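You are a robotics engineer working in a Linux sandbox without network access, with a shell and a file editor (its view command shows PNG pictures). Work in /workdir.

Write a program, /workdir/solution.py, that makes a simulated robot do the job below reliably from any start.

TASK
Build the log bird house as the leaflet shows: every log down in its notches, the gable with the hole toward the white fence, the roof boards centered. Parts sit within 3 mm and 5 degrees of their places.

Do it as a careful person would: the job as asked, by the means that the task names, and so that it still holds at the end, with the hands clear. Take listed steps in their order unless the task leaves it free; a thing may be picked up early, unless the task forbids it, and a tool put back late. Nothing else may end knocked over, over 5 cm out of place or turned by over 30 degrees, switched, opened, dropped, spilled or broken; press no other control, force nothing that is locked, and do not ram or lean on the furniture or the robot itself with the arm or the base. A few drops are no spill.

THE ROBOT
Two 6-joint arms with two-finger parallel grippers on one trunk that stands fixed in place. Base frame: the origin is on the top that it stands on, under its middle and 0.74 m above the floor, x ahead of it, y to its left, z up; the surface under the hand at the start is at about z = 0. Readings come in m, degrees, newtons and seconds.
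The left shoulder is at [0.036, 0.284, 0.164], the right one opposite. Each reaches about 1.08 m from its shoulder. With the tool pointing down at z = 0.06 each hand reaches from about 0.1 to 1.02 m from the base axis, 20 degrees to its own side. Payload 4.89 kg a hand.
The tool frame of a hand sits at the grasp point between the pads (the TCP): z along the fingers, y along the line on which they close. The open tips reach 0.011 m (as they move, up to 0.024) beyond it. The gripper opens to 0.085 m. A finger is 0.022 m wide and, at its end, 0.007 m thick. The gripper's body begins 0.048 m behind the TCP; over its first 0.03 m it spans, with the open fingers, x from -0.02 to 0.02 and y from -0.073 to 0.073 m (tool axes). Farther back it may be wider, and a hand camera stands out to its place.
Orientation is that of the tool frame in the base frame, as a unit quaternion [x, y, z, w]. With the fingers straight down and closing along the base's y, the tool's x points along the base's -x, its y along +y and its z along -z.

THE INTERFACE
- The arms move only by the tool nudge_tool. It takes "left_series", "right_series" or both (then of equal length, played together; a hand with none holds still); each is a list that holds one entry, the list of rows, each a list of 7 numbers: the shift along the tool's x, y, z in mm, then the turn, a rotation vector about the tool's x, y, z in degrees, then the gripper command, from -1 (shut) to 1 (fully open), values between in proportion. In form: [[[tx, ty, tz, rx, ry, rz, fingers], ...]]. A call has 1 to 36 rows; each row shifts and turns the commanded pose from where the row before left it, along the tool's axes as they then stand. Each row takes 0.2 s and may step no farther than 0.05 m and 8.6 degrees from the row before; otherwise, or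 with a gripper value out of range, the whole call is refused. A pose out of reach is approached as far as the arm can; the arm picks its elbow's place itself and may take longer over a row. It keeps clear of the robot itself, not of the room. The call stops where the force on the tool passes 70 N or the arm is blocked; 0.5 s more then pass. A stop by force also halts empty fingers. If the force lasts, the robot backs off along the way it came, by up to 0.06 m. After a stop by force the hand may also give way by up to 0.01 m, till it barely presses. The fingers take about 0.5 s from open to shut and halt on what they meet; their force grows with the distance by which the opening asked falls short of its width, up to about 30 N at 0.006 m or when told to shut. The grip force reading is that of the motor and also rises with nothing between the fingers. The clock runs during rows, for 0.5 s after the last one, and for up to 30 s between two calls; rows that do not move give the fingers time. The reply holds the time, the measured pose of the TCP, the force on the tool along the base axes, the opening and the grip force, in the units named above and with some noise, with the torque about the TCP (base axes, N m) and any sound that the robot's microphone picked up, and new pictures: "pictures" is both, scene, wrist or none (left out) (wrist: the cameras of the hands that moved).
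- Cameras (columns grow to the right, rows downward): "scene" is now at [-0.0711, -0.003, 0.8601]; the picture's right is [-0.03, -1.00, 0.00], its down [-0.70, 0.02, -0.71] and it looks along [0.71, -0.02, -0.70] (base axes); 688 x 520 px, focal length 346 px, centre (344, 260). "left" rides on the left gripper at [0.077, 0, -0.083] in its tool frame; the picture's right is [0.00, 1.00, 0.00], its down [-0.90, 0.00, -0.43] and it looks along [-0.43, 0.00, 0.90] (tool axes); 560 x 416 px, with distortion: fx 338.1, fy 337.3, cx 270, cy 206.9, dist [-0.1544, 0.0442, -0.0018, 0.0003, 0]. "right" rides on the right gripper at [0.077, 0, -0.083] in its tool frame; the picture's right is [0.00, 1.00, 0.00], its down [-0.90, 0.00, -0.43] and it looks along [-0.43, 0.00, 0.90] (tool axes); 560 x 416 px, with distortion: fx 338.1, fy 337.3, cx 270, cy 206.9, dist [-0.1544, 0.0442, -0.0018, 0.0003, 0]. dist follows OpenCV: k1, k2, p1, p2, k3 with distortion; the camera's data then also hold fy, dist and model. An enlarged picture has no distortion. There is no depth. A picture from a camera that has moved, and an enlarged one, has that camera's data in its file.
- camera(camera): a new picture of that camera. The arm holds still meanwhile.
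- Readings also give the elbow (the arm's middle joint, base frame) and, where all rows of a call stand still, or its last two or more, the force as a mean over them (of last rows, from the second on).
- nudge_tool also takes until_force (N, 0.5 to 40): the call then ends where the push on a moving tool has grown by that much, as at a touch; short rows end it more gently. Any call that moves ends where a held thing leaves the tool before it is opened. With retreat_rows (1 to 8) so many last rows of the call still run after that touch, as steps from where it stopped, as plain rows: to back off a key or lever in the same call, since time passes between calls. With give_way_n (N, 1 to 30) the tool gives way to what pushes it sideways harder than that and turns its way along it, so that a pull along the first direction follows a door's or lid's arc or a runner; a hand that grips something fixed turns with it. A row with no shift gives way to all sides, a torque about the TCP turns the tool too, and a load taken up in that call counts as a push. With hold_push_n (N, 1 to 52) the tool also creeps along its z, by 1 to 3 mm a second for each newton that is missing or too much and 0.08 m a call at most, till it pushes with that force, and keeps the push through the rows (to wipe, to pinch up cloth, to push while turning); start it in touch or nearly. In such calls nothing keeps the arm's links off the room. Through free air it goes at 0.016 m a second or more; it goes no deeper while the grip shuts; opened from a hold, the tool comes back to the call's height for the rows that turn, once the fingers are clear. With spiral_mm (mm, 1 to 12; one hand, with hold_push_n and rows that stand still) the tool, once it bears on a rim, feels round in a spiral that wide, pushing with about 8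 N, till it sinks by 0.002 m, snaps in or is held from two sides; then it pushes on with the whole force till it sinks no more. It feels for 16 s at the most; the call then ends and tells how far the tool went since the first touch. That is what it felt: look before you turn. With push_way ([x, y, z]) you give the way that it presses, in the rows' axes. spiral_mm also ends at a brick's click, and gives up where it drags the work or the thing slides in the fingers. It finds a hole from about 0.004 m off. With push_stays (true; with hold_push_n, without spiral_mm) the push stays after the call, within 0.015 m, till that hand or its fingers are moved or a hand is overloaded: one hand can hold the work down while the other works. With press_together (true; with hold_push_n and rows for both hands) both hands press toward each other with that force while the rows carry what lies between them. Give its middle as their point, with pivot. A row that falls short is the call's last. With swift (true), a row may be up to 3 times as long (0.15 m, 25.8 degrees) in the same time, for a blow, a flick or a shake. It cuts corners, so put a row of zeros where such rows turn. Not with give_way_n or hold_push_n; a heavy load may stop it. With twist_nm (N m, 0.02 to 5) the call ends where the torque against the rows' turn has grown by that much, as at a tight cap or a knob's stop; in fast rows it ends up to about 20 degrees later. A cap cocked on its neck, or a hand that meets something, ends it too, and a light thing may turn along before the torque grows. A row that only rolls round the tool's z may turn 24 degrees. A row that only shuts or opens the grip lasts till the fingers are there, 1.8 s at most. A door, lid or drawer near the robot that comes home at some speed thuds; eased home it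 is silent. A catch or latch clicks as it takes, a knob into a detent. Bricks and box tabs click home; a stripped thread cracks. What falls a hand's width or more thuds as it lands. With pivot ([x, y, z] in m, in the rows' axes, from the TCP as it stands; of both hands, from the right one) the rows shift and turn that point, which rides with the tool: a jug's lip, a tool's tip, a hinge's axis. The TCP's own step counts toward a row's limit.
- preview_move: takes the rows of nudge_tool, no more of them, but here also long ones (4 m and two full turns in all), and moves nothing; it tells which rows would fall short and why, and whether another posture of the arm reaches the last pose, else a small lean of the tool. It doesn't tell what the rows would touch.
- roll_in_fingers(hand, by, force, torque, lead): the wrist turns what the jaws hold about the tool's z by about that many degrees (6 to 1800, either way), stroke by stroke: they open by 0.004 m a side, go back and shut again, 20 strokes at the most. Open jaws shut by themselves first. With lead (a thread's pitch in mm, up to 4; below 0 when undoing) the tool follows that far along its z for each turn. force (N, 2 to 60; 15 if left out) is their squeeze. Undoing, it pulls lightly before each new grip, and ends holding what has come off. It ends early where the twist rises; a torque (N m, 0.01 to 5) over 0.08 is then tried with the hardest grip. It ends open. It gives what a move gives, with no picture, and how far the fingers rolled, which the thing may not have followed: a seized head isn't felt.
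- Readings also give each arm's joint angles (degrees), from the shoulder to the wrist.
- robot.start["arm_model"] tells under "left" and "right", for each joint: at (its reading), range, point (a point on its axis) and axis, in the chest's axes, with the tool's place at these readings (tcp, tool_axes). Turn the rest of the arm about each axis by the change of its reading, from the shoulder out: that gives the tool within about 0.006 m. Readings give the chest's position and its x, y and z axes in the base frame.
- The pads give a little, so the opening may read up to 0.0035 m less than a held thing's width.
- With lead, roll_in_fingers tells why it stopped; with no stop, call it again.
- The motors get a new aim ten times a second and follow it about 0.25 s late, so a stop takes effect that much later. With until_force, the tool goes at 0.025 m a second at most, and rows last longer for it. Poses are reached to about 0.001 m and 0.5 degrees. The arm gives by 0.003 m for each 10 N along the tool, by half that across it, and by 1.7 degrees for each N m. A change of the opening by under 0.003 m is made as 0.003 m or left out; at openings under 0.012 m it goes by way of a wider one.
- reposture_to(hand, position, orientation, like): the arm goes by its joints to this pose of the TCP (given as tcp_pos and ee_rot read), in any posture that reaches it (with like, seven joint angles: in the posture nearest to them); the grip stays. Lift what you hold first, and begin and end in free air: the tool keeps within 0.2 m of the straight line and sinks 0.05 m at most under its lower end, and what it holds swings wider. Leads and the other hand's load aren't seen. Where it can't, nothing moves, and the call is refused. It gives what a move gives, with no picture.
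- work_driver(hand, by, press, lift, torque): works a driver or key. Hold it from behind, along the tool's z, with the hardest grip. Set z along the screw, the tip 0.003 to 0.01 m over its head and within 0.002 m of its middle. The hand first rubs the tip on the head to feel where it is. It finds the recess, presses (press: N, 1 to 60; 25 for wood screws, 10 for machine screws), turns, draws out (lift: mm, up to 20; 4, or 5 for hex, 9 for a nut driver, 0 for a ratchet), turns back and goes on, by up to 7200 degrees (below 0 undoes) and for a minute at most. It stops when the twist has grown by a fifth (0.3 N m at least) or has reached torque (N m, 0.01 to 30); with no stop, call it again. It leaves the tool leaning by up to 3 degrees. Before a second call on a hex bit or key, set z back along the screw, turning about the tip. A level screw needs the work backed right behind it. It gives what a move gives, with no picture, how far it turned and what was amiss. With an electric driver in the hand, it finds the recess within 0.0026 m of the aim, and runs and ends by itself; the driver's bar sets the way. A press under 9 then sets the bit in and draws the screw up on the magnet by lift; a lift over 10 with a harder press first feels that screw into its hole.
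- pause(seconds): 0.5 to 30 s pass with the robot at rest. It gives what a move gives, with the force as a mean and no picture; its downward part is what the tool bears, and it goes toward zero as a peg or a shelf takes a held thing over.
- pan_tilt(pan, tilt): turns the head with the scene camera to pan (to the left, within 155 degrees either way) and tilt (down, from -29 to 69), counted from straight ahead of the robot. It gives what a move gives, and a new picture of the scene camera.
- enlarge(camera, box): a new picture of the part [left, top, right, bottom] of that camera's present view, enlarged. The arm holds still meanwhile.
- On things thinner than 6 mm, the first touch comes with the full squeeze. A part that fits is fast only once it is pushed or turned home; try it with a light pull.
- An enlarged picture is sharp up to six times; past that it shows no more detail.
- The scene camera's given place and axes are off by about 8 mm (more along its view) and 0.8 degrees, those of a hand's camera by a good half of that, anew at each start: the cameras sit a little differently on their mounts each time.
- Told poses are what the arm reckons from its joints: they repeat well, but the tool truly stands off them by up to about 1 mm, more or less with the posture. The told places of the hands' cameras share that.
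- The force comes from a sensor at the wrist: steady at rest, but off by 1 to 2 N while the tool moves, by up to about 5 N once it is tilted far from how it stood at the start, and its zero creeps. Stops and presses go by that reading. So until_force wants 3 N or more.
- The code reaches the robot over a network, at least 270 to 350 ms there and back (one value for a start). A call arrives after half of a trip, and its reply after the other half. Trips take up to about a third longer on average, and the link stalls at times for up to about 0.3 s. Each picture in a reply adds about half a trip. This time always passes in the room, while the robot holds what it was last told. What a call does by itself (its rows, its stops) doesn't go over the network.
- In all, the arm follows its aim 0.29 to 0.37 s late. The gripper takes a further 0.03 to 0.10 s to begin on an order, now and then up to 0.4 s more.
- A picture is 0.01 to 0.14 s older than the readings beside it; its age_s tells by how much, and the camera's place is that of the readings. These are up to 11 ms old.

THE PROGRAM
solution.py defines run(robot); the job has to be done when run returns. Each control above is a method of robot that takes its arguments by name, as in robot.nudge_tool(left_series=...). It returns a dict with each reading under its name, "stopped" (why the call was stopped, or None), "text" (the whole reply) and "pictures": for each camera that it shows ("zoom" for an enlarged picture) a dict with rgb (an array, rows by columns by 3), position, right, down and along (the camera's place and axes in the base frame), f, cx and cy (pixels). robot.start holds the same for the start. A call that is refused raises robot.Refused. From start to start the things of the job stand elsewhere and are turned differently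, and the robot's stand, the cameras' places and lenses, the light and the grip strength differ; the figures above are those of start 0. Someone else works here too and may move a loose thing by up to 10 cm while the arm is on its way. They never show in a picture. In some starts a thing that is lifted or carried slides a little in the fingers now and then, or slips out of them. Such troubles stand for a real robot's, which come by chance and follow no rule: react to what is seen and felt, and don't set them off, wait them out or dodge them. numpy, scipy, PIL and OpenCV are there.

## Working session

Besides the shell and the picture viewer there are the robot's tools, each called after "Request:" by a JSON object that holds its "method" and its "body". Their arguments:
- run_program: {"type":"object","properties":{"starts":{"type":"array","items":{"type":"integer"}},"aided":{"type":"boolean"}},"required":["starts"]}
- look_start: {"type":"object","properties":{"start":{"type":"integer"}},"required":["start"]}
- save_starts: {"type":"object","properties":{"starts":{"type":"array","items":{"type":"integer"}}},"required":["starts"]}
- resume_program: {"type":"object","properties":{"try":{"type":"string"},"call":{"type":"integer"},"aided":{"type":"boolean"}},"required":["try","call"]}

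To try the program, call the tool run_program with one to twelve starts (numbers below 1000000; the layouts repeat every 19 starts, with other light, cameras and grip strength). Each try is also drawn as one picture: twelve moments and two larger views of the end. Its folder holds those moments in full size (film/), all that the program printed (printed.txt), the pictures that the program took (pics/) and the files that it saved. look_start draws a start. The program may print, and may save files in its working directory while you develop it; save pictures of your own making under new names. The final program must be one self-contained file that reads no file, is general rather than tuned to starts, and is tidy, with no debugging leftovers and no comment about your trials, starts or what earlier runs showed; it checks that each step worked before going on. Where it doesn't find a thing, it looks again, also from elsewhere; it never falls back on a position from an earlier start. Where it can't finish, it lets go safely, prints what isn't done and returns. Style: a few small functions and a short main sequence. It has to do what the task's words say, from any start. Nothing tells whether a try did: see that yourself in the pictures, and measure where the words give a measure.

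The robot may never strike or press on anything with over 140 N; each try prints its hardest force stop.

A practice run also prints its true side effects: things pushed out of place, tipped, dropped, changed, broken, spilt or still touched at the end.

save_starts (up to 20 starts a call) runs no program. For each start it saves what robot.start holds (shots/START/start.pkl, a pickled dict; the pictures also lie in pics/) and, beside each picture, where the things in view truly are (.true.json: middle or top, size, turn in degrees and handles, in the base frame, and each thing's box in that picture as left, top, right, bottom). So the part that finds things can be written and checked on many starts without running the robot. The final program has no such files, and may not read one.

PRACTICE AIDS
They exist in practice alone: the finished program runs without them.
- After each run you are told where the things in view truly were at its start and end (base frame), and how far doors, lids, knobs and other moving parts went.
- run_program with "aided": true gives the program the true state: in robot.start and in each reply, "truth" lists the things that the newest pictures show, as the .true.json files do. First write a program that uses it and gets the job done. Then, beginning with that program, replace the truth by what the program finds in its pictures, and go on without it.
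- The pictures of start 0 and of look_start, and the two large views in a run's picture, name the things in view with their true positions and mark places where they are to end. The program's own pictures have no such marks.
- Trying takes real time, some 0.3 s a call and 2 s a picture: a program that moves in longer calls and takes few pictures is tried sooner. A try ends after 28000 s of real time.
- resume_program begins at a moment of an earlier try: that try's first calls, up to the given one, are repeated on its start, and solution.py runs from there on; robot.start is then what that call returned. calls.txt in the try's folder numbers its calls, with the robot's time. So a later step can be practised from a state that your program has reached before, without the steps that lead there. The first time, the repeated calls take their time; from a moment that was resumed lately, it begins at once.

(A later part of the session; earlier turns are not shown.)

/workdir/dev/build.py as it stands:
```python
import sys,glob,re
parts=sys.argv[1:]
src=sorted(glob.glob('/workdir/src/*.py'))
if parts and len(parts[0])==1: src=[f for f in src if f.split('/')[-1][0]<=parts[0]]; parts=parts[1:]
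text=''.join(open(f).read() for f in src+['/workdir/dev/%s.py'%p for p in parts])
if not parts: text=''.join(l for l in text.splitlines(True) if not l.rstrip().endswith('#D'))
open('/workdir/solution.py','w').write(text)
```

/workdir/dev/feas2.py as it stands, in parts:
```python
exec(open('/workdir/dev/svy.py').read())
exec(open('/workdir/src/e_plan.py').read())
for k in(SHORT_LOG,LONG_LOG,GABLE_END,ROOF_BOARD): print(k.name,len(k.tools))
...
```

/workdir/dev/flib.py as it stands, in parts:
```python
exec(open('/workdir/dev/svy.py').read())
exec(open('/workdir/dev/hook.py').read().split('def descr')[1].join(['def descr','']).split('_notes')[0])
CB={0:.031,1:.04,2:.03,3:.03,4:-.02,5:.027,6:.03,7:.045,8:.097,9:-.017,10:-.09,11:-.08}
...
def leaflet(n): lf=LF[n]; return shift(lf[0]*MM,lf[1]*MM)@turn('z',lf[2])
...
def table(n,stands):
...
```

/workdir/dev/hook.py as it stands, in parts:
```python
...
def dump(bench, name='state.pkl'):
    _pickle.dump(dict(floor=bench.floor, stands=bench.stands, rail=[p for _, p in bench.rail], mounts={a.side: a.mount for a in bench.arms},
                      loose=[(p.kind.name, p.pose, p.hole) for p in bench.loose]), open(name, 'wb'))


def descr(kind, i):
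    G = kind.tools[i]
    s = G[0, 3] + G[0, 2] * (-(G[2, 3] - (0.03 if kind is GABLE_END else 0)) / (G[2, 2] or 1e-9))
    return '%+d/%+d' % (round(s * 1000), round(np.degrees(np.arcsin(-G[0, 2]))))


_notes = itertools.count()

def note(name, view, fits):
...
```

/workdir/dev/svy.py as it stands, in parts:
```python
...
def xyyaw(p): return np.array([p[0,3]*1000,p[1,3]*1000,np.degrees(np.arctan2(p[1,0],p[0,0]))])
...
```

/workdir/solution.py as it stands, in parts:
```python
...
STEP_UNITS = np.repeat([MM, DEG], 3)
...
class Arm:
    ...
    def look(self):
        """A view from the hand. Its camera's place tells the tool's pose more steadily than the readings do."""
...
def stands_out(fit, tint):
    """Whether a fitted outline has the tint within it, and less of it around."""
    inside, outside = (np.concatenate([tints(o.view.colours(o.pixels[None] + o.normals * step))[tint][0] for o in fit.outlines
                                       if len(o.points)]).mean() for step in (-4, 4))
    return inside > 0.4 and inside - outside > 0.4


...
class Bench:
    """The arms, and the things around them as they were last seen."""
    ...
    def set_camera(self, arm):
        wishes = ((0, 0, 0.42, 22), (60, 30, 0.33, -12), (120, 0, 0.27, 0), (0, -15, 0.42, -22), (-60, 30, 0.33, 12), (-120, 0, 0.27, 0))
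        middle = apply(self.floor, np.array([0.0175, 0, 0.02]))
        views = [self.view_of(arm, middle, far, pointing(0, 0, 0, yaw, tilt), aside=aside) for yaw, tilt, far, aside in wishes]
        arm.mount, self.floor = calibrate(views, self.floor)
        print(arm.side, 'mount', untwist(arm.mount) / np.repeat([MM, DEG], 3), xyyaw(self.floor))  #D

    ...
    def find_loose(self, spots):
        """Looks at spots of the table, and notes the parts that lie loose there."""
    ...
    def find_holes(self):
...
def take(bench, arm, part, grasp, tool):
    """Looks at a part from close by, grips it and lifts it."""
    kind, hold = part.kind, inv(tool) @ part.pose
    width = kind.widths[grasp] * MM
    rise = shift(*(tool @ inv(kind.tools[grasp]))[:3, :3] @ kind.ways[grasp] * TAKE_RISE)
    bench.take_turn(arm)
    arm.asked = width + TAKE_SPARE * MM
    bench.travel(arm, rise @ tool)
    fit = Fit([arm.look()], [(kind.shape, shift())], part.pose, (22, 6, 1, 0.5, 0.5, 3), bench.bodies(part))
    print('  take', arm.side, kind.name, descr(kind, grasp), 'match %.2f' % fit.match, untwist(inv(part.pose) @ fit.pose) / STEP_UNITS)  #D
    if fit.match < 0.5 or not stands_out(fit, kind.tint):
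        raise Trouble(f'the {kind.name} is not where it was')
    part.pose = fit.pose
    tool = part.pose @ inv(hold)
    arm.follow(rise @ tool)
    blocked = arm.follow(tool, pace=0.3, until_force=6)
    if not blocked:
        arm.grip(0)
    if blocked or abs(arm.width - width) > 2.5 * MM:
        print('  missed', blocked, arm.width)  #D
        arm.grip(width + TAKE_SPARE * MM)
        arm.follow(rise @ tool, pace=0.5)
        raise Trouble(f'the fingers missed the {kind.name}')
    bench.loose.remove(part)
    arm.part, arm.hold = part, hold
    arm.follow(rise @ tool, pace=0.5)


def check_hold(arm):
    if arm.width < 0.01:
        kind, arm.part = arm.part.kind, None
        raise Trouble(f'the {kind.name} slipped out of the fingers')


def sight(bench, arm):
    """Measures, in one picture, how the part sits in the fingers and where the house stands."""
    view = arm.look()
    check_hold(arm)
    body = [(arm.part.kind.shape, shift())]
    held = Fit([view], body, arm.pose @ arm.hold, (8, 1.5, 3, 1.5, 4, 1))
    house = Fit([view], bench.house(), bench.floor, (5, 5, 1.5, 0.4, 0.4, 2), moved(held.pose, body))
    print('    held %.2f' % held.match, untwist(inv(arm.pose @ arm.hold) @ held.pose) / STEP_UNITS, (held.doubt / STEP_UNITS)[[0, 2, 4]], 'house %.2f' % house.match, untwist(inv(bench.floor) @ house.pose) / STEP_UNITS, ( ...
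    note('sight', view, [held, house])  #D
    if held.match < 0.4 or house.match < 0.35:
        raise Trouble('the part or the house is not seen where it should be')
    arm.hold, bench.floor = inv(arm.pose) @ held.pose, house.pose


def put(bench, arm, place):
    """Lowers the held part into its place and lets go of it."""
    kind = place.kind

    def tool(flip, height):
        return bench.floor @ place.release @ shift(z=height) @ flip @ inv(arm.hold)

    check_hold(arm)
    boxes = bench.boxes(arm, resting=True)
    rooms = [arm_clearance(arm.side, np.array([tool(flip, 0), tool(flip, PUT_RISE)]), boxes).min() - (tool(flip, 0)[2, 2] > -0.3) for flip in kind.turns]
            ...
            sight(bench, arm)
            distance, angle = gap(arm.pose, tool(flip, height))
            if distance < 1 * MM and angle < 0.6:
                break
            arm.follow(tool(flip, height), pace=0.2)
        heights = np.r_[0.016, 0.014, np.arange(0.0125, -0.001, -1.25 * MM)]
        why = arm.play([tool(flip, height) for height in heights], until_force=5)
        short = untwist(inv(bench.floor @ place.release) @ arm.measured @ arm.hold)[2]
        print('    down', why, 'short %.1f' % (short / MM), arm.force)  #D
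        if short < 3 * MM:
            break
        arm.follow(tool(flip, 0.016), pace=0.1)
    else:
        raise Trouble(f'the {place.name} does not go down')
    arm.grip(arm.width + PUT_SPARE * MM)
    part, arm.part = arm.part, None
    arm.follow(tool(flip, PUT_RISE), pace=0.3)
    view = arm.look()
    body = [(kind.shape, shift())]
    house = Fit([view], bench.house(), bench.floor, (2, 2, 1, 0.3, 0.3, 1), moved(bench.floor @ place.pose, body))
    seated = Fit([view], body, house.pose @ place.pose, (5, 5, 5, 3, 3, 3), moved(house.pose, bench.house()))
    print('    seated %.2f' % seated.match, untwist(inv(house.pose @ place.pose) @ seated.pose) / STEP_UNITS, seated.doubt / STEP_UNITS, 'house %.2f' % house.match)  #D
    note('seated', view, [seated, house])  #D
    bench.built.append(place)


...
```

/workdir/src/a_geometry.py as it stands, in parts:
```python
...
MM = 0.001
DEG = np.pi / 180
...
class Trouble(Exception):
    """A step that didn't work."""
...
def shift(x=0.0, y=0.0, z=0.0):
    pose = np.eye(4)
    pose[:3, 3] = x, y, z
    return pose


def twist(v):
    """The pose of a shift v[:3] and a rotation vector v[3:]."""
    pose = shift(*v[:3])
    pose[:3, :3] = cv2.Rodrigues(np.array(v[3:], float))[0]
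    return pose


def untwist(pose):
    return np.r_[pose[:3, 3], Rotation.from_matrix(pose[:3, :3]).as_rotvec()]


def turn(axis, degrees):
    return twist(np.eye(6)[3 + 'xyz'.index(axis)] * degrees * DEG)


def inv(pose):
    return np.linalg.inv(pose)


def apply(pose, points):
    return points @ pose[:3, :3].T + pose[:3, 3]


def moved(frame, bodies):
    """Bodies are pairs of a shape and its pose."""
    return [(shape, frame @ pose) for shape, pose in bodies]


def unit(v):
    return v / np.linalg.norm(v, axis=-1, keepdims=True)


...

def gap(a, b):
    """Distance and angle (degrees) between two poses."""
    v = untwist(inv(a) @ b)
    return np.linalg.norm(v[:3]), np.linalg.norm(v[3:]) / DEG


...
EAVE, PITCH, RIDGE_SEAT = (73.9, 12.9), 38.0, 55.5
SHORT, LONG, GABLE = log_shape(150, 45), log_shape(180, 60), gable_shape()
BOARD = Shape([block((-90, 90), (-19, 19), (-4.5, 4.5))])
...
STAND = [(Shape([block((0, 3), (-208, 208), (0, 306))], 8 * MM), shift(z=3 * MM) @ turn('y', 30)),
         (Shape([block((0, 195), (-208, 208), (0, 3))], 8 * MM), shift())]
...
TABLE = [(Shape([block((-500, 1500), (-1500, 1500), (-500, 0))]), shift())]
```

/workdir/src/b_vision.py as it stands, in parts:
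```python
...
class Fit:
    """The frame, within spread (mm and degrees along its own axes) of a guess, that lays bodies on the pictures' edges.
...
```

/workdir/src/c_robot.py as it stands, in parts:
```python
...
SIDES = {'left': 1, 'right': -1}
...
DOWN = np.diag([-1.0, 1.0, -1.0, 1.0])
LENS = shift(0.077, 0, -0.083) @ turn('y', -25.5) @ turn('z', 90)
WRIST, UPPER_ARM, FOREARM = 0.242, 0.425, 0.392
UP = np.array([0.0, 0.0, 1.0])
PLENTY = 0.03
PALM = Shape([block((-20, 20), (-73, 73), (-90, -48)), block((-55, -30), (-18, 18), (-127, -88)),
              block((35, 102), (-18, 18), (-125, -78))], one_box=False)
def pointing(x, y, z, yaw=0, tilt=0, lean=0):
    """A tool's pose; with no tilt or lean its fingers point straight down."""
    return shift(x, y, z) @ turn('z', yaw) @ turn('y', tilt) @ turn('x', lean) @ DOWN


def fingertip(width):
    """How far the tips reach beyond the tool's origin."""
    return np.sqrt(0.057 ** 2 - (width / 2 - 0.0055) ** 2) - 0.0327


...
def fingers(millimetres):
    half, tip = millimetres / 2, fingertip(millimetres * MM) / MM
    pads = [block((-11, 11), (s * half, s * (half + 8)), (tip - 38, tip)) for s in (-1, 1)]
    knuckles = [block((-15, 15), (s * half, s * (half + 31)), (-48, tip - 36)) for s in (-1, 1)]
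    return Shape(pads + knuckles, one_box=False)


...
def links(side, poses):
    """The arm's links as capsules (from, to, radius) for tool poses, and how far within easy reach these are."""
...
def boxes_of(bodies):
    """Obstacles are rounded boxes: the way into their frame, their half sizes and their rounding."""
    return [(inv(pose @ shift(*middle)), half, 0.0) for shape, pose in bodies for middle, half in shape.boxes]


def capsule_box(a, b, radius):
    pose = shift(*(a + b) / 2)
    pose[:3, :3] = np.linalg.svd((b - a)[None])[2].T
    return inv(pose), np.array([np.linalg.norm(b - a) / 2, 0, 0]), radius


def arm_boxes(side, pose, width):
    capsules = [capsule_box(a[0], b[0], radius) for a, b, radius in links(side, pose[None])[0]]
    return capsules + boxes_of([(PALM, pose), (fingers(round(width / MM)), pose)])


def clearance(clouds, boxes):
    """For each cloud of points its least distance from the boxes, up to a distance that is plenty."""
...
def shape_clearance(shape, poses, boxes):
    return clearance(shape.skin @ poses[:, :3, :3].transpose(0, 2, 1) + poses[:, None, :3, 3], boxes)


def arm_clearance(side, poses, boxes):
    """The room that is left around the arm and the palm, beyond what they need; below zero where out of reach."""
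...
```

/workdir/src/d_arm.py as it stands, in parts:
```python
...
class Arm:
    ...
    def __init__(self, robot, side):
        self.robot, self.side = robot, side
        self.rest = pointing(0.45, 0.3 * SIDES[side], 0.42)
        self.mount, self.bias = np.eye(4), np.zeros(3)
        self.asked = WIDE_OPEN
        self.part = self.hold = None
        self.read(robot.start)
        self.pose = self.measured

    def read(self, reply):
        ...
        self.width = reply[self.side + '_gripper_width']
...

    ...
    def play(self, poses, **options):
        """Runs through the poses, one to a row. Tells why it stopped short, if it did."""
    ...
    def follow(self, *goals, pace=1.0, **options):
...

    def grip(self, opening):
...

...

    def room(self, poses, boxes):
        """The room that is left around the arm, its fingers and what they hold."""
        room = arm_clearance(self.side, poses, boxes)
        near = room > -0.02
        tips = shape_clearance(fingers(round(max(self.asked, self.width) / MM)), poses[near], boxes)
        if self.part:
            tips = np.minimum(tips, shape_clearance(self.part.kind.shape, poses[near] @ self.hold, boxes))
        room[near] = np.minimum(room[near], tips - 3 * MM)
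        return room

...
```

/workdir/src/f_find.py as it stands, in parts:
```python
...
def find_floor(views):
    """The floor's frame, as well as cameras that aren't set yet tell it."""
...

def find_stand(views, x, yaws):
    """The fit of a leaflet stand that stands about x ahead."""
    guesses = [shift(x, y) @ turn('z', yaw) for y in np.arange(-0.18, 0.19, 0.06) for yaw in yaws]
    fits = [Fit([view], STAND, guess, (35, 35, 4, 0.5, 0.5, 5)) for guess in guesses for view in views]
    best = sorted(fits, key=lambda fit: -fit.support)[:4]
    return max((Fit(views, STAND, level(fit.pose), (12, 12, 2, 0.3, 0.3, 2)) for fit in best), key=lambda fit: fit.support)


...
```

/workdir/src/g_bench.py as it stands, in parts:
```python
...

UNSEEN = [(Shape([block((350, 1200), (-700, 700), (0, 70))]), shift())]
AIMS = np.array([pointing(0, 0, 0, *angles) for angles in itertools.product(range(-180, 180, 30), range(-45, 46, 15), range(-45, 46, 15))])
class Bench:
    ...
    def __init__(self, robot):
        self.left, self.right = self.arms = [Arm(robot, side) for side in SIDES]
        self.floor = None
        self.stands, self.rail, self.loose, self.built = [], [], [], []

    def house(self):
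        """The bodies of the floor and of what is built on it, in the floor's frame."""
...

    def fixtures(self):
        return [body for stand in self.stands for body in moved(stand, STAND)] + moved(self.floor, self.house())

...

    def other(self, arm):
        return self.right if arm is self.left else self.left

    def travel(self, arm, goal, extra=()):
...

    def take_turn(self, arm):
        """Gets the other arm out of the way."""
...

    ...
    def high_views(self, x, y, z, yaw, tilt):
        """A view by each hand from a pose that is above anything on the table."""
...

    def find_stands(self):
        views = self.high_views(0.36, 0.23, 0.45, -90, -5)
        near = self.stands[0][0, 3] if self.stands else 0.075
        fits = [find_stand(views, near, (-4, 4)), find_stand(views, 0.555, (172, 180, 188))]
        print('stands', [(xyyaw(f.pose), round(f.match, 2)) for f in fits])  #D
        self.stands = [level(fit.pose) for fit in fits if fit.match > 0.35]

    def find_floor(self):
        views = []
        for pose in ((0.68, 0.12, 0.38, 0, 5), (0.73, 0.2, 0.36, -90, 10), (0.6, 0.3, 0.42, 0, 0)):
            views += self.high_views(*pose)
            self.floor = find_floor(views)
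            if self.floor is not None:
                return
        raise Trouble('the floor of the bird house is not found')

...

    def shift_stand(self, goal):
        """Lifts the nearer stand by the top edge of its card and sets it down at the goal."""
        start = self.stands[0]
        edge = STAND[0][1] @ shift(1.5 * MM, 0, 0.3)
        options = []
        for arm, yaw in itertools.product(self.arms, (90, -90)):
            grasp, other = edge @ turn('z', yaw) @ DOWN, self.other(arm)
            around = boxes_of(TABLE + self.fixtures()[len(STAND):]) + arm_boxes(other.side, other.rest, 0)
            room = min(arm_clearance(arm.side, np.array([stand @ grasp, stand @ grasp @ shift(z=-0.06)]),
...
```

```bash
cd /workdir && cp -r src dev/src_v1 && python3 - <<'E'
import re
def sub(f,a,b):
    s=open(f).read(); assert s.count(a)==1,(f,a,s.count(a)); open(f,'w').write(s.replace(a,b))
sub('src/d_arm.py',"pointing(0.45, 0.3 * SIDES[side], 0.42)","pointing(0.55, 0.27 * SIDES[side], 0.43)")
sub('src/a_geometry.py','''def gap(a, b):''','''def between(a, b, step):
    """Poses on the straight way from a to b, about a step apart."""
    v = untwist(inv(a) @ b)
    count = 1 + int((np.linalg.norm(v[:3]) + 0.3 * np.linalg.norm(v[3:])) / step)
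    return [a @ twist(v * (k + 1) / count) for k in range(count)]


def gap(a, b):''')
sub('src/c_robot.py','''def arm_boxes(side, pose, width):
    capsules = [capsule_box(a[0], b[0], radius) for a, b, radius in links(side, pose[None])[0]]
    return capsules + boxes_of([(PALM, pose), (fingers(round(width / MM)), pose)])
''','''def hand_boxes(pose, width):
    return boxes_of([(PALM, pose), (fingers(round(width / MM)), pose)])


def arm_boxes(side, pose, width):
    return [capsule_box(a[0], b[0], radius) for a, b, radius in links(side, pose[None])[0]] + hand_boxes(pose, width)
''')
E
cat > src/e_plan.py <<'E'


# ---------------------------------------------------------------- parts, their places and the ways to hold them

TILTS = 0, -8, 8, -16, 16, -25, 25, -35, 35, -45, 45, -55, 55
GRASP = np.dtype([('tool', float, (4, 4)), ('way', float, 3), ('width', int), ('cost', float)])


class Kind:
    """What the parts of one kind share: a shape, the turns that leave it the same, its rests on a table, and grasps.

    A hold is (roll about x, width, height of the line that the tool aims at, how far below it the tips reach,
    offsets along x, cost), in degrees and mm. Each is tried with the tool tilted about its closing line.
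    Grasps from which the camera sees the mark count as better. A lying part follows the fingers by the leans.
    """

    def __init__(self, name, shape, tint, turns, rolls, mark, holds, leans=()):
        self.name, self.shape, self.tint, self.leans = name, shape, tint, (0, *leans)
        self.turns = np.array([shift()] + [turn(axis, 180) for axis in turns])
        corners = np.concatenate(shape.solids)
        self.rests = [shift(z=-apply(turn('x', roll), corners)[:, 2].min()) @ turn('x', roll) for roll in rolls]
        self.spine = np.linspace(-0.95, 0.95, 9)[:, None] * (corners[:, 0].max(), 0, 0) + UP * (corners[:, 2].min() + 4.5 * MM)
        grasps = []
        for roll, width, level, reach, offsets, cost in holds:
            for offset, tilt in itertools.product(offsets, TILTS):
                beyond = (reach - 11 * np.sin(abs(tilt) * DEG)) / np.cos(tilt * DEG)
                tool = shift(offset * MM, 0, level * MM) @ turn('x', roll) @ turn('y', tilt) @ DOWN
                tool = tool @ shift(z=beyond * MM - fingertip(width * MM))
                x, y, z = apply(inv(tool @ LENS), np.array(mark) * MM)
                awkward = (tilt / 25) ** 2 + (offset / 30) ** 2 + max(-tilt / 12, 0) ** 2 + 3 * (abs(y) > 0.55 * z)
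                grasps.append((tool, turn('x', roll)[:3, 2], width, cost + awkward))
        grasps = np.rec.array(grasps, GRASP)
        self.grasps = grasps[shape_clearance(PALM, grasps.tool, boxes_of([(shape, shift())])) > 5 * MM]


def log_kind(name, shape, notch):
    offsets = [o for o in (0, -10, 10, -20, 20, -30, 30, -42, 42) if abs(o) < notch - 12] + [-notch - 20, notch + 20]
    holds = [(0, 20, 0, 8.3, offsets, 0), (0, 20, 0, 5.3, offsets, 1), (0, 20, 0, 2.5, offsets, 3),
             (90, 22, 0, 7.5, offsets, 0), (45, 23, 0, 8.5, offsets, 0), (135, 23, 0, 8.5, offsets, 0)]
    return Kind(name, shape, 'wood', 'xyz', (0, 45, 90, 135), (10 - notch, 0, 8), holds, leans=(-8, 8, -15, 15))


SHORT_LOG, LONG_LOG = log_kind('short log', SHORT, 45), log_kind('long log', LONG, 60)
GABLE_END = Kind('gable', GABLE, 'wood', 'z', (0, 90, -90), (-76, 0, 15),
                 [(0, 20, 30, 10, (0, -12, 12, -24, 24, -36, 36), 0), (90, 60, 30, 5, (0,), 0), (-90, 60, 30, 5, (0,), 0)])
ROOF_BOARD = Kind('roof board', BOARD, 'green', 'xyz', (0,), (-90, 0, 4),
                  [(0, 38, 0, 1.5, (0, -10, 10, -20, 20, -30, 30, -45, 45, -60, 60), 0)])
KINDS = SHORT_LOG, LONG_LOG, GABLE_END, ROOF_BOARD


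class Part:
    """A loose part; hole tells for a gable whether it is the one with the hole."""

    def __init__(self, kind, pose):
        self.kind, self.pose, self.hole = kind, pose, None

    @property
    def body(self):
        return self.kind.shape, self.pose

    @property
    def spine(self):
        return apply(self.pose, self.kind.spine)

    def fits(self, place):
        return self.kind is place.kind and self.hole == place.hole

    def matches(self, other):
        return other.kind is self.kind and min(np.linalg.norm(self.spine - spine, axis=1).max() for spine in (other.spine, other.spine[::-1])) < 0.03

    def runs_into(self, bodies):
        return clearance(self.spine[None], boxes_of(bodies))[0] < 2 * MM


class Place:
    """Where a part belongs on the floor, and where the fingers let go of it."""

    def __init__(self, name, kind, pose, release=shift(), hole=None):
        self.name, self.kind, self.pose, self.release, self.hole = name, kind, pose, pose @ release, hole


def leaflet_steps():
    """The places, step by step as on the leaflet."""
    steps = []
    for layer in range(3):
        z = (33 + 22 * layer) * MM
        steps.append([Place(f'short log in layer {layer + 1}', SHORT_LOG, shift(x * MM, 0, z) @ turn('z', 90)) for x in (60, -60)])
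        steps.append([Place(f'long log in layer {layer + 1}', LONG_LOG, shift(0, y * MM, z + 11 * MM)) for y in (45, -45)])
    top = shift(z=88 * MM)
    steps.append([Place(name, GABLE_END, top @ shift(x * MM) @ turn('z', 90), hole=x > 0)
                  for name, x in (('gable with the hole', 60), ('plain gable', -60))])
    steps.append([Place('ridge log', LONG_LOG, top @ shift(z=(RIDGE_SEAT + 5.5) * MM))])
    slopes = [top @ turn('z', side) @ shift(0, -EAVE[0] * MM, EAVE[1] * MM) @ turn('x', PITCH) for side in (0, 180)]
    steps.append([Place('lower roof board', ROOF_BOARD, s @ shift(0, 19 * MM, 4.5 * MM), shift(0, 1 * MM, 0.5 * MM)) for s in slopes])
    steps.append([Place('upper roof board', ROOF_BOARD, s @ shift(0, 57 * MM, 4.5 * MM), shift(0, 6.5 * MM, 7.5 * MM)) for s in slopes])
    return steps


def cramp(side, frames, grasps, boxes, spare, rise):
    """A cost for how cramped grasps of parts at frames are, with fingers that open by spare and rise; inf where they won't do."""
    tools, ways = frames @ grasps.tool, (frames[..., :3, :3] @ grasps.way[..., None])[..., 0]
    widths = np.broadcast_to(grasps.width, ways.shape[:-1])
    room = np.where(tools[..., 2, 2] < -0.45, PLENTY, -1.0)
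    for width, distance in itertools.product(set(widths.flat), (0, rise / 2, rise)):
        left = (room > 0) & (widths == width)
        poses = tools[left]
        poses[:, :3, 3] += ways[left] * distance
        free = links(side, poses)[1] > 0
        free[free] = shape_clearance(fingers(width + spare), poses[free], boxes) > 0.8 * MM
        room[left] = np.where(free, room[left], -1)
        if free.any():
            left &= room > 0
            room[left] = np.minimum(room[left], arm_clearance(side, poses[free], boxes))
    return np.where(room > 0, 2 * (1 - room / 0.015).clip(0) ** 2, np.inf)


def cheapest(costs, further, bound=np.inf):
    """The least sum, if under a bound, of the costs and of further ones that are slow to work out, and its index."""
    order, best = np.argsort(costs), None
    for first in range(0, len(order), 80):
        batch = order[first:first + 80]
        batch = batch[costs[batch] < bound]
        if not len(batch):
            break
        totals = costs[batch] + further(batch)
        if totals.min() < bound:
            bound, best = totals.min(), batch[totals.argmin()]
    return bound, best
E
grep -n "widths\|\.tools\|\.ways\|\.costs\|grasp_costs" src/*.py dev/hook.py
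```

```text
src/e_plan.py:102:    widths = np.broadcast_to(grasps.width, ways.shape[:-1])
src/e_plan.py:104:    for width, distance in itertools.product(set(widths.flat), (0, rise / 2, rise)):
src/e_plan.py:105:        left = (room > 0) & (widths == width)
src/h_work.py:10:    return grasp_costs(arm.side, part.kind, part.pose, bench.boxes(arm, part, resting=True), TAKE_SPARE, TAKE_RISE)
src/h_work.py:14:    costs, tools = grasp_costs(arm.side, place.kind, bench.floor @ place.release, bench.boxes(arm, resting=True), PUT_SPARE, PUT_RISE)
src/h_work.py:15:    return np.where(place.kind.ways[:, 2] > 0.99, costs, np.inf), tools
src/h_work.py:27:                    costs = part.kind.costs + takes + put
src/h_work.py:38:    width = kind.widths[grasp] * MM
src/h_work.py:39:    rise = shift(*(tool @ inv(kind.tools[grasp]))[:3, :3] @ kind.ways[grasp] * TAKE_RISE)
dev/hook.py:43:    G = kind.tools[i]
```

```bash
cd /workdir && python3 - <<'E'
def sub(f,a,b):
    s=open(f).read(); assert s.count(a)==1,(f,a,s.count(a)); open(f,'w').write(s.replace(a,b))
f='src/d_arm.py'
sub(f,'''    def room(self, poses, boxes):''','''    def boxes(self, pose):
        load = [(self.part.kind.shape, pose @ self.hold)] if self.part else []
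        return arm_boxes(self.side, pose, self.width) + boxes_of(load)

    def room(self, poses, boxes):''')
f='src/g_bench.py'
s=open(f).read()
s=s[:s.index('    def shift_stand(self')]+'''    def lane(self, index, start, goal):
        """The poses through which a stand is carried: set straight, then sideways."""
        x, yaw = LANES[index]
        stops = [start, *(shift(x, end[1, 3]) @ turn('z', yaw) for end in (start, goal)), goal]
        return [pose for a, b in zip(stops, stops[1:]) for pose in between(a, b, 0.014)]

    def parkings(self):
        """Poses for the stands: as they stand, and as far to either side as there is room."""
        options = [self.stands]
        around = boxes_of(self.rail + self.bodies(stands=[]))
        for way in (1, -1):
            for share in (1, 0.75, 0.5, 0.25):
                goals = [shift(x, way * share * y) @ turn('z', yaw) for (x, yaw), y in zip(LANES, PARKED)]
                lanes = [np.array(self.lane(i, stand, goals[i])) for i, stand in enumerate(self.stands)]
                if all(shape_clearance(STAND[1][0], lane, around).min() > 5 * MM for lane in lanes):
                    options.append(goals)
                    break
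        return options

    def carry_stand(self, index, goal):
        """Lifts a stand by the top edge of its card and sets it down at the goal."""
        start, options = self.stands[index], []
        for arm, yaw in itertools.product(self.arms, (90, -90)):
            grasp, rooms = STAND[0][1] @ shift(1.5 * MM, 0, 0.3) @ turn('z', yaw) @ DOWN, []
            for stand in self.lane(index, start, goal)[::4] + [goal]:
                stands = [stand if i == index else other for i, other in enumerate(self.stands)]
                tools = np.array([stand @ grasp, stand @ grasp @ shift(z=-0.05)])
                rooms.append(arm_clearance(arm.side, tools, self.boxes(arm, stands=stands)).min())
            options.append((min(rooms), arm, grasp))
        print('stand options', np.array([o[0] for o in options]) * 1000)  #D
        room, arm, grasp = max((option for option in options if not option[1].part), key=lambda option: option[0])
        if room < 0:
            raise Trouble('a stand is out of reach')
        self.take_turn(arm)
        arm.asked = 0.04
        self.travel(arm, start @ grasp @ shift(z=-0.05))
        if not arm.follow(start @ grasp, pace=0.3, until_force=6):
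            arm.grip(0)
            lift, lane = shift(z=0.012), self.lane(index, start, goal)
            if MM < arm.width < 6 * MM and not arm.play([lift @ stand @ grasp for stand in [start, start, *lane, goal]]):
                arm.follow(goal @ grasp, pace=0.15)
                self.stands[index] = goal
        arm.grip(0.04)
        arm.follow(arm.pose @ shift(z=-0.05), pace=0.5)

    def park(self, goals):
        """Moves the stands; the far one makes way first, and the near one comes home first."""
        for _ in range(4):
            wrong = [i for i, stand in enumerate(self.stands) if max(gap(stand, goals[i]) / np.array([0.015, 4])) > 1]
            if not wrong:
                return
            for index in wrong if goals is self.homes else wrong[::-1]:
                self.carry_stand(index, goals[index])
                if self.stands[index] is not goals[index]:
                    break
            self.find_stands()
        raise Trouble('the stands do not go where they should')
'''
open(f,'w').write(s)
sub(f,'''UNSEEN = [''','''LANES, PARKED = ((0.125, 0), (0.54, 180)), (0.125, 0.22)
UNSEEN = [''')
sub(f,"self.stands, self.rail, self.loose, self.built = [], [], [], []","self.stands, self.homes, self.rail, self.loose, self.built = [], [], [], [], []")
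s=open(f).read()
a=s.index('    def fixtures(self)'); b=s.index('    def other(self')
s=s[:a]+'''    def fixtures(self, stands=None):
        stands = self.stands if stands is None else stands
        return [body for stand in stands for body in moved(stand, STAND)] + ([] if self.floor is None else moved(self.floor, self.house()))

    def bodies(self, but=None, stands=None):
        return self.fixtures(stands) + [part.body for part in self.loose if part is not but]

    def boxes(self, arm, but=None, extra=(), stands=None):
        """All that an arm has to keep clear of: as it is now or, for a plan with these stands, with the other arm at rest."""
        other = self.other(arm)
        return boxes_of(TABLE + self.rail + self.bodies(but, stands) + list(extra)) + other.boxes(other.pose if stands is None else other.rest)

'''+s[b:]
a=s.index('    def find_stands(self)'); b=s.index('    def find_floor(self')
s=s[:a]+'''    def find_stands(self):
        for arm in self.arms if self.stands else ():
            self.travel(arm, arm.rest)
        views = self.high_views(0.36, 0.23, 0.45, -90, -5)
        fits = [Fit(views, STAND, stand, (12, 12, 2, 0.3, 0.3, 3)) for stand in self.stands]
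        print('stands', [(xyyaw(f.pose), round(f.match, 2)) for f in fits])  #D
        if not fits or min(fit.match for fit in fits) < 0.45:
            fits = [find_stand(views, x, yaw) for x, yaw in ((self.stands[0][0, 3] if fits else 0.075, 0), (0.555, 180))]
            print('stands anew', [(xyyaw(f.pose), round(f.match, 2)) for f in fits])  #D
        self.stands = [level(fit.pose) for fit in fits]

'''+s[b:]
s=s.replace("(0.6, 0.3, 0.42, 0, 0)","(0.6, 0.26, 0.42, 0, 0)")
open(f,'w').write(s)
f='src/f_find.py'
sub(f,"def find_stand(views, x, yaws):","def find_stand(views, x, yaw):")
sub(f,"[shift(x, y) @ turn('z', yaw) for y in np.arange(-0.18, 0.19, 0.06) for yaw in yaws]","[shift(x, y) @ turn('z', yaw + off) for y in np.arange(-0.24, 0.25, 0.06) for off in (-8, 0, 8)]")
E
cat > src/h_choose.py <<'E'


# ---------------------------------------------------------------- choosing what to do next

TAKE_SPARE, TAKE_RISE = 10, 0.065
PUT_SPARE, PUT_RISE = 5, 0.028
MEET_SPARE, MEET_RISE = 14, 0.045
PARKING, HANDING = 3, 11


def put_costs(bench, arm, place, grasps, stands):
    """How cramped each grasp is at a place, for each of the part's turns."""
    costs = np.full((len(place.kind.turns), len(grasps)), np.inf)
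    frames, upright = bench.floor @ place.release @ place.kind.turns, grasps.way[:, 2] > 0.99
    costs[:, upright] = cramp(arm.side, frames[:, None], grasps[upright], bench.boxes(arm, stands=stands), PUT_SPARE, PUT_RISE)
    return costs


@functools.lru_cache(None)
def handing_costs(kind):
    """The cost of each grasp for handing a part over; it is less the more room the hand leaves."""
    along = kind.grasps.tool[:, 0, :3] @ np.r_[PALM.skin, np.zeros((1, 3))].T + kind.grasps.tool[:, 0, 3:]
    aside = np.maximum(along.min(1), -along.max(1))
    return HANDING + ((0.03 - aside).clip(0) / 0.03) ** 2 + 0.15 * kind.grasps.cost


def prospects(bench, arm, place, parkings):
    """What is left to do for a place with each grasp, for each parking of the stands to begin with."""
    grasps = place.kind.grasps
    costs = np.array([put_costs(bench, arm, place, grasps, stands).min(0) for stands in parkings]) + grasps.cost
    return np.minimum(np.minimum(costs, costs.min(0) + 2 * PARKING), handing_costs(place.kind))


def choose_part(bench, places):
    """The easiest start on one of the places: the stands' parking, an arm, a part, its frame in the fingers, and a grasp."""
    kind, parkings, offers = places[0].kind, bench.parkings(), []
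    leans = np.array([flip @ turn('x', lean) for lean in kind.leans for flip in kind.turns])
    leaning = np.repeat(np.abs(kind.leans) / 2, len(kind.turns))[:, None]
    for arm in bench.arms:
        later = {place: prospects(bench, arm, place, parkings) for place in places}
        for part in bench.loose:
            fitting = [later[place] for place in places if part.fits(place)]
            if fitting:
                tools = ((part.pose @ leans)[:, None] @ kind.grasps.tool).reshape(-1, 4, 4)
                hopeless = np.where((tools[:, 2, 2] > -0.45) | (links(arm.side, tools)[1] < 0), np.inf, 0)
                for stands, costs in zip(parkings, np.min(fitting, 0)):
                    costs = (costs + leaning).ravel() + hopeless + PARKING * (stands is not bench.stands) + part.penalty
                    offers.append((costs, stands, arm, part))
    bound, choice = np.inf, None
    for costs, stands, arm, part in sorted(offers, key=lambda offer: offer[0].min()):
        boxes, frames, count = bench.boxes(arm, part, stands=stands), part.pose @ leans, len(kind.grasps)
        bound, best = cheapest(costs, lambda i: cramp(arm.side, frames[i // count], kind.grasps[i % count], boxes, TAKE_SPARE, TAKE_RISE), bound)
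        if best is not None:
            choice = stands, arm, part, leans[best // count], kind.grasps[best % count]
    print('  cost %.1f' % bound)  #D
    if choice is None:
        raise Trouble(f'no {kind.name} can be reached')
    return choice


def held_grasp(arm):
    """The grasp that an arm has on its part, as a list of one."""
    return np.rec.array([(inv(arm.hold), arm.way, round(arm.width / MM), 0)], GRASP)


def choose_place(bench, arm, places):
    """The stands' parking, the place and the turn with which an arm can put its part in, if it can."""
    options = []
    for stands, place in itertools.product(bench.parkings(), filter(arm.part.fits, places)):
        costs = put_costs(bench, arm, place, held_grasp(arm), stands)[:, 0] + 2 * PARKING * (stands is not bench.stands)
        options.append((costs.min() + preference(bench, arm, place), stands, place, place.kind.turns[costs.argmin()]))
    cost, *choice = min(options, key=lambda option: option[0])
    return choice if np.isfinite(cost) else None


def preference(bench, arm, place):
    """The place that is harder to reach goes first."""
    return -np.linalg.norm((bench.floor @ place.pose)[:2, 3] - (0.06, 0.42 * SIDES[arm.side])) * 30


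def meetings(left, right):
    """Frames for a part that the hands meet at, low ones first; left and right are the tools' poses on the part."""
    wrists = [apply(tool, -WRIST * UP) for tool in (left, right)]
    y = unit(wrists[0] - wrists[1])
    x = unit(np.cross(y, -left[:3, 2] - right[:3, 2]))
    middle = shift(*(left[:3, 3] + right[:3, 3]) / 2)
    middle[:3, :3] = np.column_stack([x, y, np.cross(x, y)])
    return [shift(x, 0, z) @ turn('y', tilt) @ inv(middle) for z in (0.12, 0.2, 0.3) for x in (0.62, 0.7) for tilt in (0, -25, 25)]


def choose_meeting(bench, giver, places):
    """The frame at which the other hand takes a part over, the part's turn in that hand, and its grasp."""
    taker, kind, held = bench.other(giver), giver.part.kind, inv(giver.hold)
    parkings = bench.parkings()
    later = np.min([prospects(bench, taker, place, parkings)[0] for place in places if giver.part.fits(place)], 0)
    around = boxes_of(TABLE + bench.rail + bench.bodies())
    hand = hand_boxes(held, giver.width + MEET_SPARE * MM) + [capsule_box(*apply(held, np.outer((-0.125, -0.28), UP)), 0.04)]
    for index in np.argsort(np.tile(later, len(kind.turns)), kind='stable'):
        flip, grasp = kind.turns[index // len(later)], kind.grasps[index % len(later)]
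        tools = np.array([flip @ grasp.tool @ shift(z=-back) for back in (0, MEET_RISE)])
        if min(shape_clearance(shape, tools, hand).min() - need
               for shape, need in ((fingers(grasp.width + MEET_SPARE), 4 * MM), (PALM, 12 * MM))) < 0:
            continue
        for frame in meetings(*(held, tools[0])[::SIDES[giver.side]]):
            giving = frame @ np.array([held, held @ shift(z=-MEET_RISE)])
            if giver.room(giving, around).min() > 0.01 and taker.room(frame @ tools, around).min() > 0.01 and \
                    arm_clearance(taker.side, frame @ tools, arm_boxes(giver.side, giving[0], giver.width)).min() > 0:
                print('  meeting cost %.1f' % later[index % len(later)])  #D
                return frame, flip, grasp
    raise Trouble(f'the hands find no way to pass the {kind.name}')


def choose_spot(bench, arm):
    """A frame on the bare table, near the hand and with room around it, at which an arm can set its part down."""
    kind, grasp = arm.part.kind, held_grasp(arm)
    rest = max((rest @ flip for rest in kind.rests for flip in kind.turns), key=lambda rest: rest[2, :3] @ arm.way)
    grid = itertools.product(np.arange(0.62, 0.9, 0.04), np.arange(-0.48, 0.49, 0.04), range(0, 360, 30))
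    frames = np.array([shift(x, y) @ turn('z', yaw) @ rest for x, y, yaw in grid])
    costs = np.linalg.norm(frames[:, :2, 3] - arm.pose[:2, 3], axis=1) / 0.1 + frames[:, 0, 3] / 0.1
    things, boxes = boxes_of(bench.rail + bench.bodies()), bench.boxes(arm, stands=bench.stands)
    costs += np.where(shape_clearance(kind.shape, frames, things) > 0.025, 0, np.inf)
    best = cheapest(costs, lambda i: cramp(arm.side, frames[i], grasp, boxes, TAKE_SPARE, TAKE_RISE))[1]
    if best is None:
        raise Trouble(f'there is no free spot for the {kind.name}')
    return frames[best]
E
git -C /workdir status >/dev/null 2>&1; mv src/h_work.py src/i_work.py
python3 - <<'E'
def sub(f,a,b):
    s=open(f).read(); assert s.count(a)==1,(f,a,s.count(a)); open(f,'w').write(s.replace(a,b))
sub('/workdir/src/e_plan.py',"self.kind, self.pose, self.hole = kind, pose, None","self.kind, self.pose, self.hole, self.penalty = kind, pose, None, 0")
sub('/workdir/src/d_arm.py',"self.part = self.hold = None","self.part = self.hold = self.way = None")
E
```

```text
(no output)
```

```bash
cd /workdir && cat > src/i_work.py <<'E'


# ---------------------------------------------------------------- taking, passing and placing

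def raised(frame, way, height):
    """The shift by a height along a way that is given in a frame."""
    return shift(*frame[:3, :3] @ way * height)


def close_on(arm, grasp, tool):
    """Moves the open fingers in and shuts them. Tells whether they have the part."""
    blocked = arm.follow(tool, pace=0.3, until_force=6)
    if not blocked:
        arm.grip(0)
    print('    width %.1f' % (arm.width / MM), blocked)  #D
    return not blocked and abs(arm.width - grasp.width * MM) < 2.5 * MM


def take(bench, arm, part, lean, grasp):
    """Looks at a part from close by, grips it and lifts it."""
    kind, opening = part.kind, (grasp.width + TAKE_SPARE) * MM
    rise = raised(part.pose @ lean, grasp.way, TAKE_RISE)
    print('  take', arm.side, kind.name, xyyaw(part.pose), descr(kind, grasp), 'lean %d' % np.degrees(np.arcsin(lean[2, 1])))  #D
    bench.take_turn(arm)
    arm.asked = opening
    bench.travel(arm, rise @ part.pose @ lean @ grasp.tool)
    view = arm.look()  #D
    fit = Fit([view], [(kind.shape, shift())], part.pose, (22, 6, 1, 0.5, 0.5, 3), bench.bodies(part))
    print('    match %.2f' % fit.match, untwist(inv(part.pose) @ fit.pose) / STEP_UNITS)  #D
    note('take', view, [fit])  #D
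    if fit.match < 0.5 or not stands_out(fit, kind.tint):
        raise Trouble(f'the {kind.name} is not where it was')
    part.pose = fit.pose
    tool = part.pose @ lean @ grasp.tool
    arm.follow(rise @ tool)
    if not close_on(arm, grasp, tool):
        arm.grip(opening)
        arm.follow(rise @ tool, pace=0.5)
        raise Trouble(f'the fingers missed the {kind.name}')
    bench.loose.remove(part)
    arm.part, arm.hold, arm.way = part, inv(grasp.tool), grasp.way
    probe(arm, 'gripped')  #D
    arm.follow(rise @ tool, pace=0.5)
    probe(arm, 'lifted')  #D


def check_hold(arm):
    if arm.width < 0.01:
        kind, arm.part = arm.part.kind, None
        raise Trouble(f'the {kind.name} slipped out of the fingers')


def hand_over(bench, giver, places):
    """Passes a part to the other hand, in the air."""
    taker, kind = bench.other(giver), giver.part.kind
    frame, flip, grasp = choose_meeting(bench, giver, places)
    print('  hand over', giver.side, frame[:3, 3], descr(kind, grasp))  #D
    tool, back = frame @ flip @ grasp.tool, shift(z=-MEET_RISE)
    bench.take_turn(giver)
    bench.travel(giver, frame @ inv(giver.hold))
    taker.asked = (grasp.width + MEET_SPARE) * MM
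    bench.travel(taker, tool @ back)
    probe(giver, 'giving')  #D
    if not close_on(taker, grasp, tool):
        taker.grip((grasp.width + MEET_SPARE) * MM)
        taker.follow(tool @ back, pace=0.5)
        raise Trouble(f'the {taker.side} hand missed the {kind.name}')
    giver.grip(giver.width + MEET_SPARE * MM)
    taker.part, taker.hold, taker.way, giver.part = giver.part, inv(grasp.tool), grasp.way, None
    giver.follow(giver.pose @ back, pace=0.5)
    probe(taker, 'taken')  #D
    bench.take_turn(taker)
    return taker


def sight(bench, arm):
    """Measures, in one picture, how the part sits in the fingers and where the house stands."""
    view = arm.look()
    check_hold(arm)
    body = [(arm.part.kind.shape, shift())]
    held = Fit([view], body, arm.pose @ arm.hold, (8, 1.5, 1, 0.7, 0.3, 1))
    probe(arm, 'sight', view)  #D
    house = Fit([view], bench.house(), bench.floor, (5, 5, 1.5, 0.4, 0.4, 2), moved(held.pose, body))
    print('    held %.2f' % held.match, untwist(inv(arm.pose @ arm.hold) @ held.pose) / STEP_UNITS, 'house %.2f' % house.match, untwist(inv(bench.floor) @ house.pose) / STEP_UNITS, (house.doubt / STEP_UNITS)[[0, 1, 2, 5]])  #D
    note('sight', view, [held, house])  #D
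    if held.match < 0.4 or house.match < 0.35:
        raise Trouble('the part or the house is not seen where it should be')
    arm.hold, bench.floor = inv(arm.pose) @ held.pose, house.pose


def put(bench, arm, place, flip):
    """Lowers the held part into its place and lets go of it."""
    kind = place.kind

    def tool(height):
        return bench.floor @ place.release @ shift(z=height) @ flip @ inv(arm.hold)

    print('  put', arm.side, place.name, (place.pose[:3, 3] / MM).round())  #D
    check_hold(arm)
    bench.take_turn(arm)
    bench.travel(arm, tool(PUT_RISE))
    for _ in range(3):
        for _ in range(4):
            sight(bench, arm)
            distance, angle = gap(arm.pose, tool(0.016))
            if distance < 1 * MM and angle < 0.6:
                break
            arm.follow(tool(0.016), pace=0.2)
        last = -1.5 * MM if np.allclose(place.pose, place.release) else 0
        why = arm.play([tool(height) for height in np.r_[0.016, np.linspace(0.0145, last, 13)]], until_force=5)
        short = untwist(inv(bench.floor @ place.release) @ arm.measured @ arm.hold)[2]
        print('    down', why, 'short %.1f' % (short / MM), arm.force)  #D
        if short < 2 * MM:
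            break
        arm.follow(tool(0.016), pace=0.1)
    else:
        raise Trouble(f'the {place.name} does not go down')
    arm.grip(arm.width + PUT_SPARE * MM)
    part, arm.part = arm.part, None
    arm.follow(tool(PUT_RISE), pace=0.3)
    view = arm.look()
    body = [(kind.shape, shift())]
    house = Fit([view], bench.house(), bench.floor, (2, 2, 1, 0.3, 0.3, 1), moved(bench.floor @ place.pose, body))
    seated = Fit([view], body, house.pose @ place.pose, (5, 5, 5, 3, 3, 3), moved(house.pose, bench.house()))
    print('    seated %.2f' % seated.match, untwist(inv(house.pose @ place.pose) @ seated.pose) / STEP_UNITS, seated.doubt / STEP_UNITS, 'house %.2f' % house.match)  #D
    note('seated', view, [seated, house])  #D
    bench.built.append(place)


def set_down(bench, arm):
    """Lays the held part on a free spot of the table."""
    frame = choose_spot(bench, arm)
    print('  set down', xyyaw(frame))  #D
    tool, rise = frame @ inv(arm.hold), shift(z=TAKE_RISE)
    bench.take_turn(arm)
    bench.travel(arm, rise @ tool)
    arm.follow(tool, pace=0.3, until_force=5)
    arm.grip(arm.width + TAKE_SPARE * MM)
    arm.part.pose = frame
    bench.loose.append(arm.part)
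    arm.part = None
    arm.follow(rise @ tool, pace=0.5)


def fill(bench, places):
    """Brings a part to one of the places."""
    stands, arm, *choice = choose_part(bench, places)
    bench.park(stands)
    take(bench, arm, *choice)
    for _ in range(4):
        choice = choose_place(bench, arm, places)
        if choice:
            bench.park(choice[0])
            return put(bench, arm, *choice[1:])
        arm = hand_over(bench, arm, places)
    raise Trouble(f'no grasp is found for the {places[0].name}')
E
python3 - <<'E'
s=open('/workdir/dev/hook.py').read()
a=s.index('def descr'); b=s.index('_notes =')
s=s[:a]+'''def descr(kind, grasp):
    G = grasp.tool
    z = G[:3, 2] @ grasp.way
    s = G[0, 3] + G[0, 2] * (-((G[:3, 3] - UP * (0.03 if kind is GABLE_END else 0)) @ grasp.way) / z)
    return '%+d/%+d%s' % (round(s * 1000), round(np.degrees(np.arcsin(-G[0, 2]))), '' if grasp.way[2] > 0.99 else '/r%d' % round(np.degrees(np.arctan2(-grasp.way[1], grasp.way[2]))))


def probe(arm, name, view=None):
    view = view or arm.look()
    guess = arm.pose @ arm.hold
    body = [(arm.part.kind.shape, shift())]
    tight = Fit([view], body, guess, (8, 1.5, 1, 0.7, 0.3, 1))
    free = Fit([view], body, guess, (14, 1.5, 6, 1, 12, 1))
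    print('    probe %-8s w %.1f tight %.2f %.0f' % (name, arm.width / MM, tight.match, tight.support), untwist(inv(guess) @ tight.pose) / STEP_UNITS, 'free %.0f' % free.support, (untwist(inv(guess) @ free.pose) / STEP_UNITS)[[0, 2, 4]])
    if name != 'sight':
        note(name, view, [tight])


'''+s[b:]
s=s.replace("stands=bench.stands,","stands=bench.stands, homes=bench.homes, built=[(p.name, p.pose) for p in bench.built],")
open('/workdir/dev/hook.py','w').write(s)
E
cat > dev/main0.py <<'E'


def survey(bench):
    bench.find_stands()
    bench.find_floor()
    for arm in bench.arms:
        bench.set_camera(arm)
    bench.find_stands()
    bench.homes = list(bench.stands)
    bench.find_loose([np.array([x, y * s, 0]) for s in (1, -1) for x, y in ((0.68, 0.14), (0.92, 0.12), (0.88, 0.42), (0.62, 0.42))])
    bench.find_holes()
    dump(bench)


def run(robot):
    bench = Bench(robot)
    survey(bench)
    bench.park(bench.parkings()[1])
    bench.park(bench.parkings()[-1])
    bench.park(bench.homes)
E
python3 dev/build.py i main0 hook && python3 -c "
import time;t=time.time()
exec(open('solution.py').read()); print([len(k.grasps) for k in KINDS], time.time()-t)"
```

```text
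[690, 831, 111, 140] 0.6585967540740967
```

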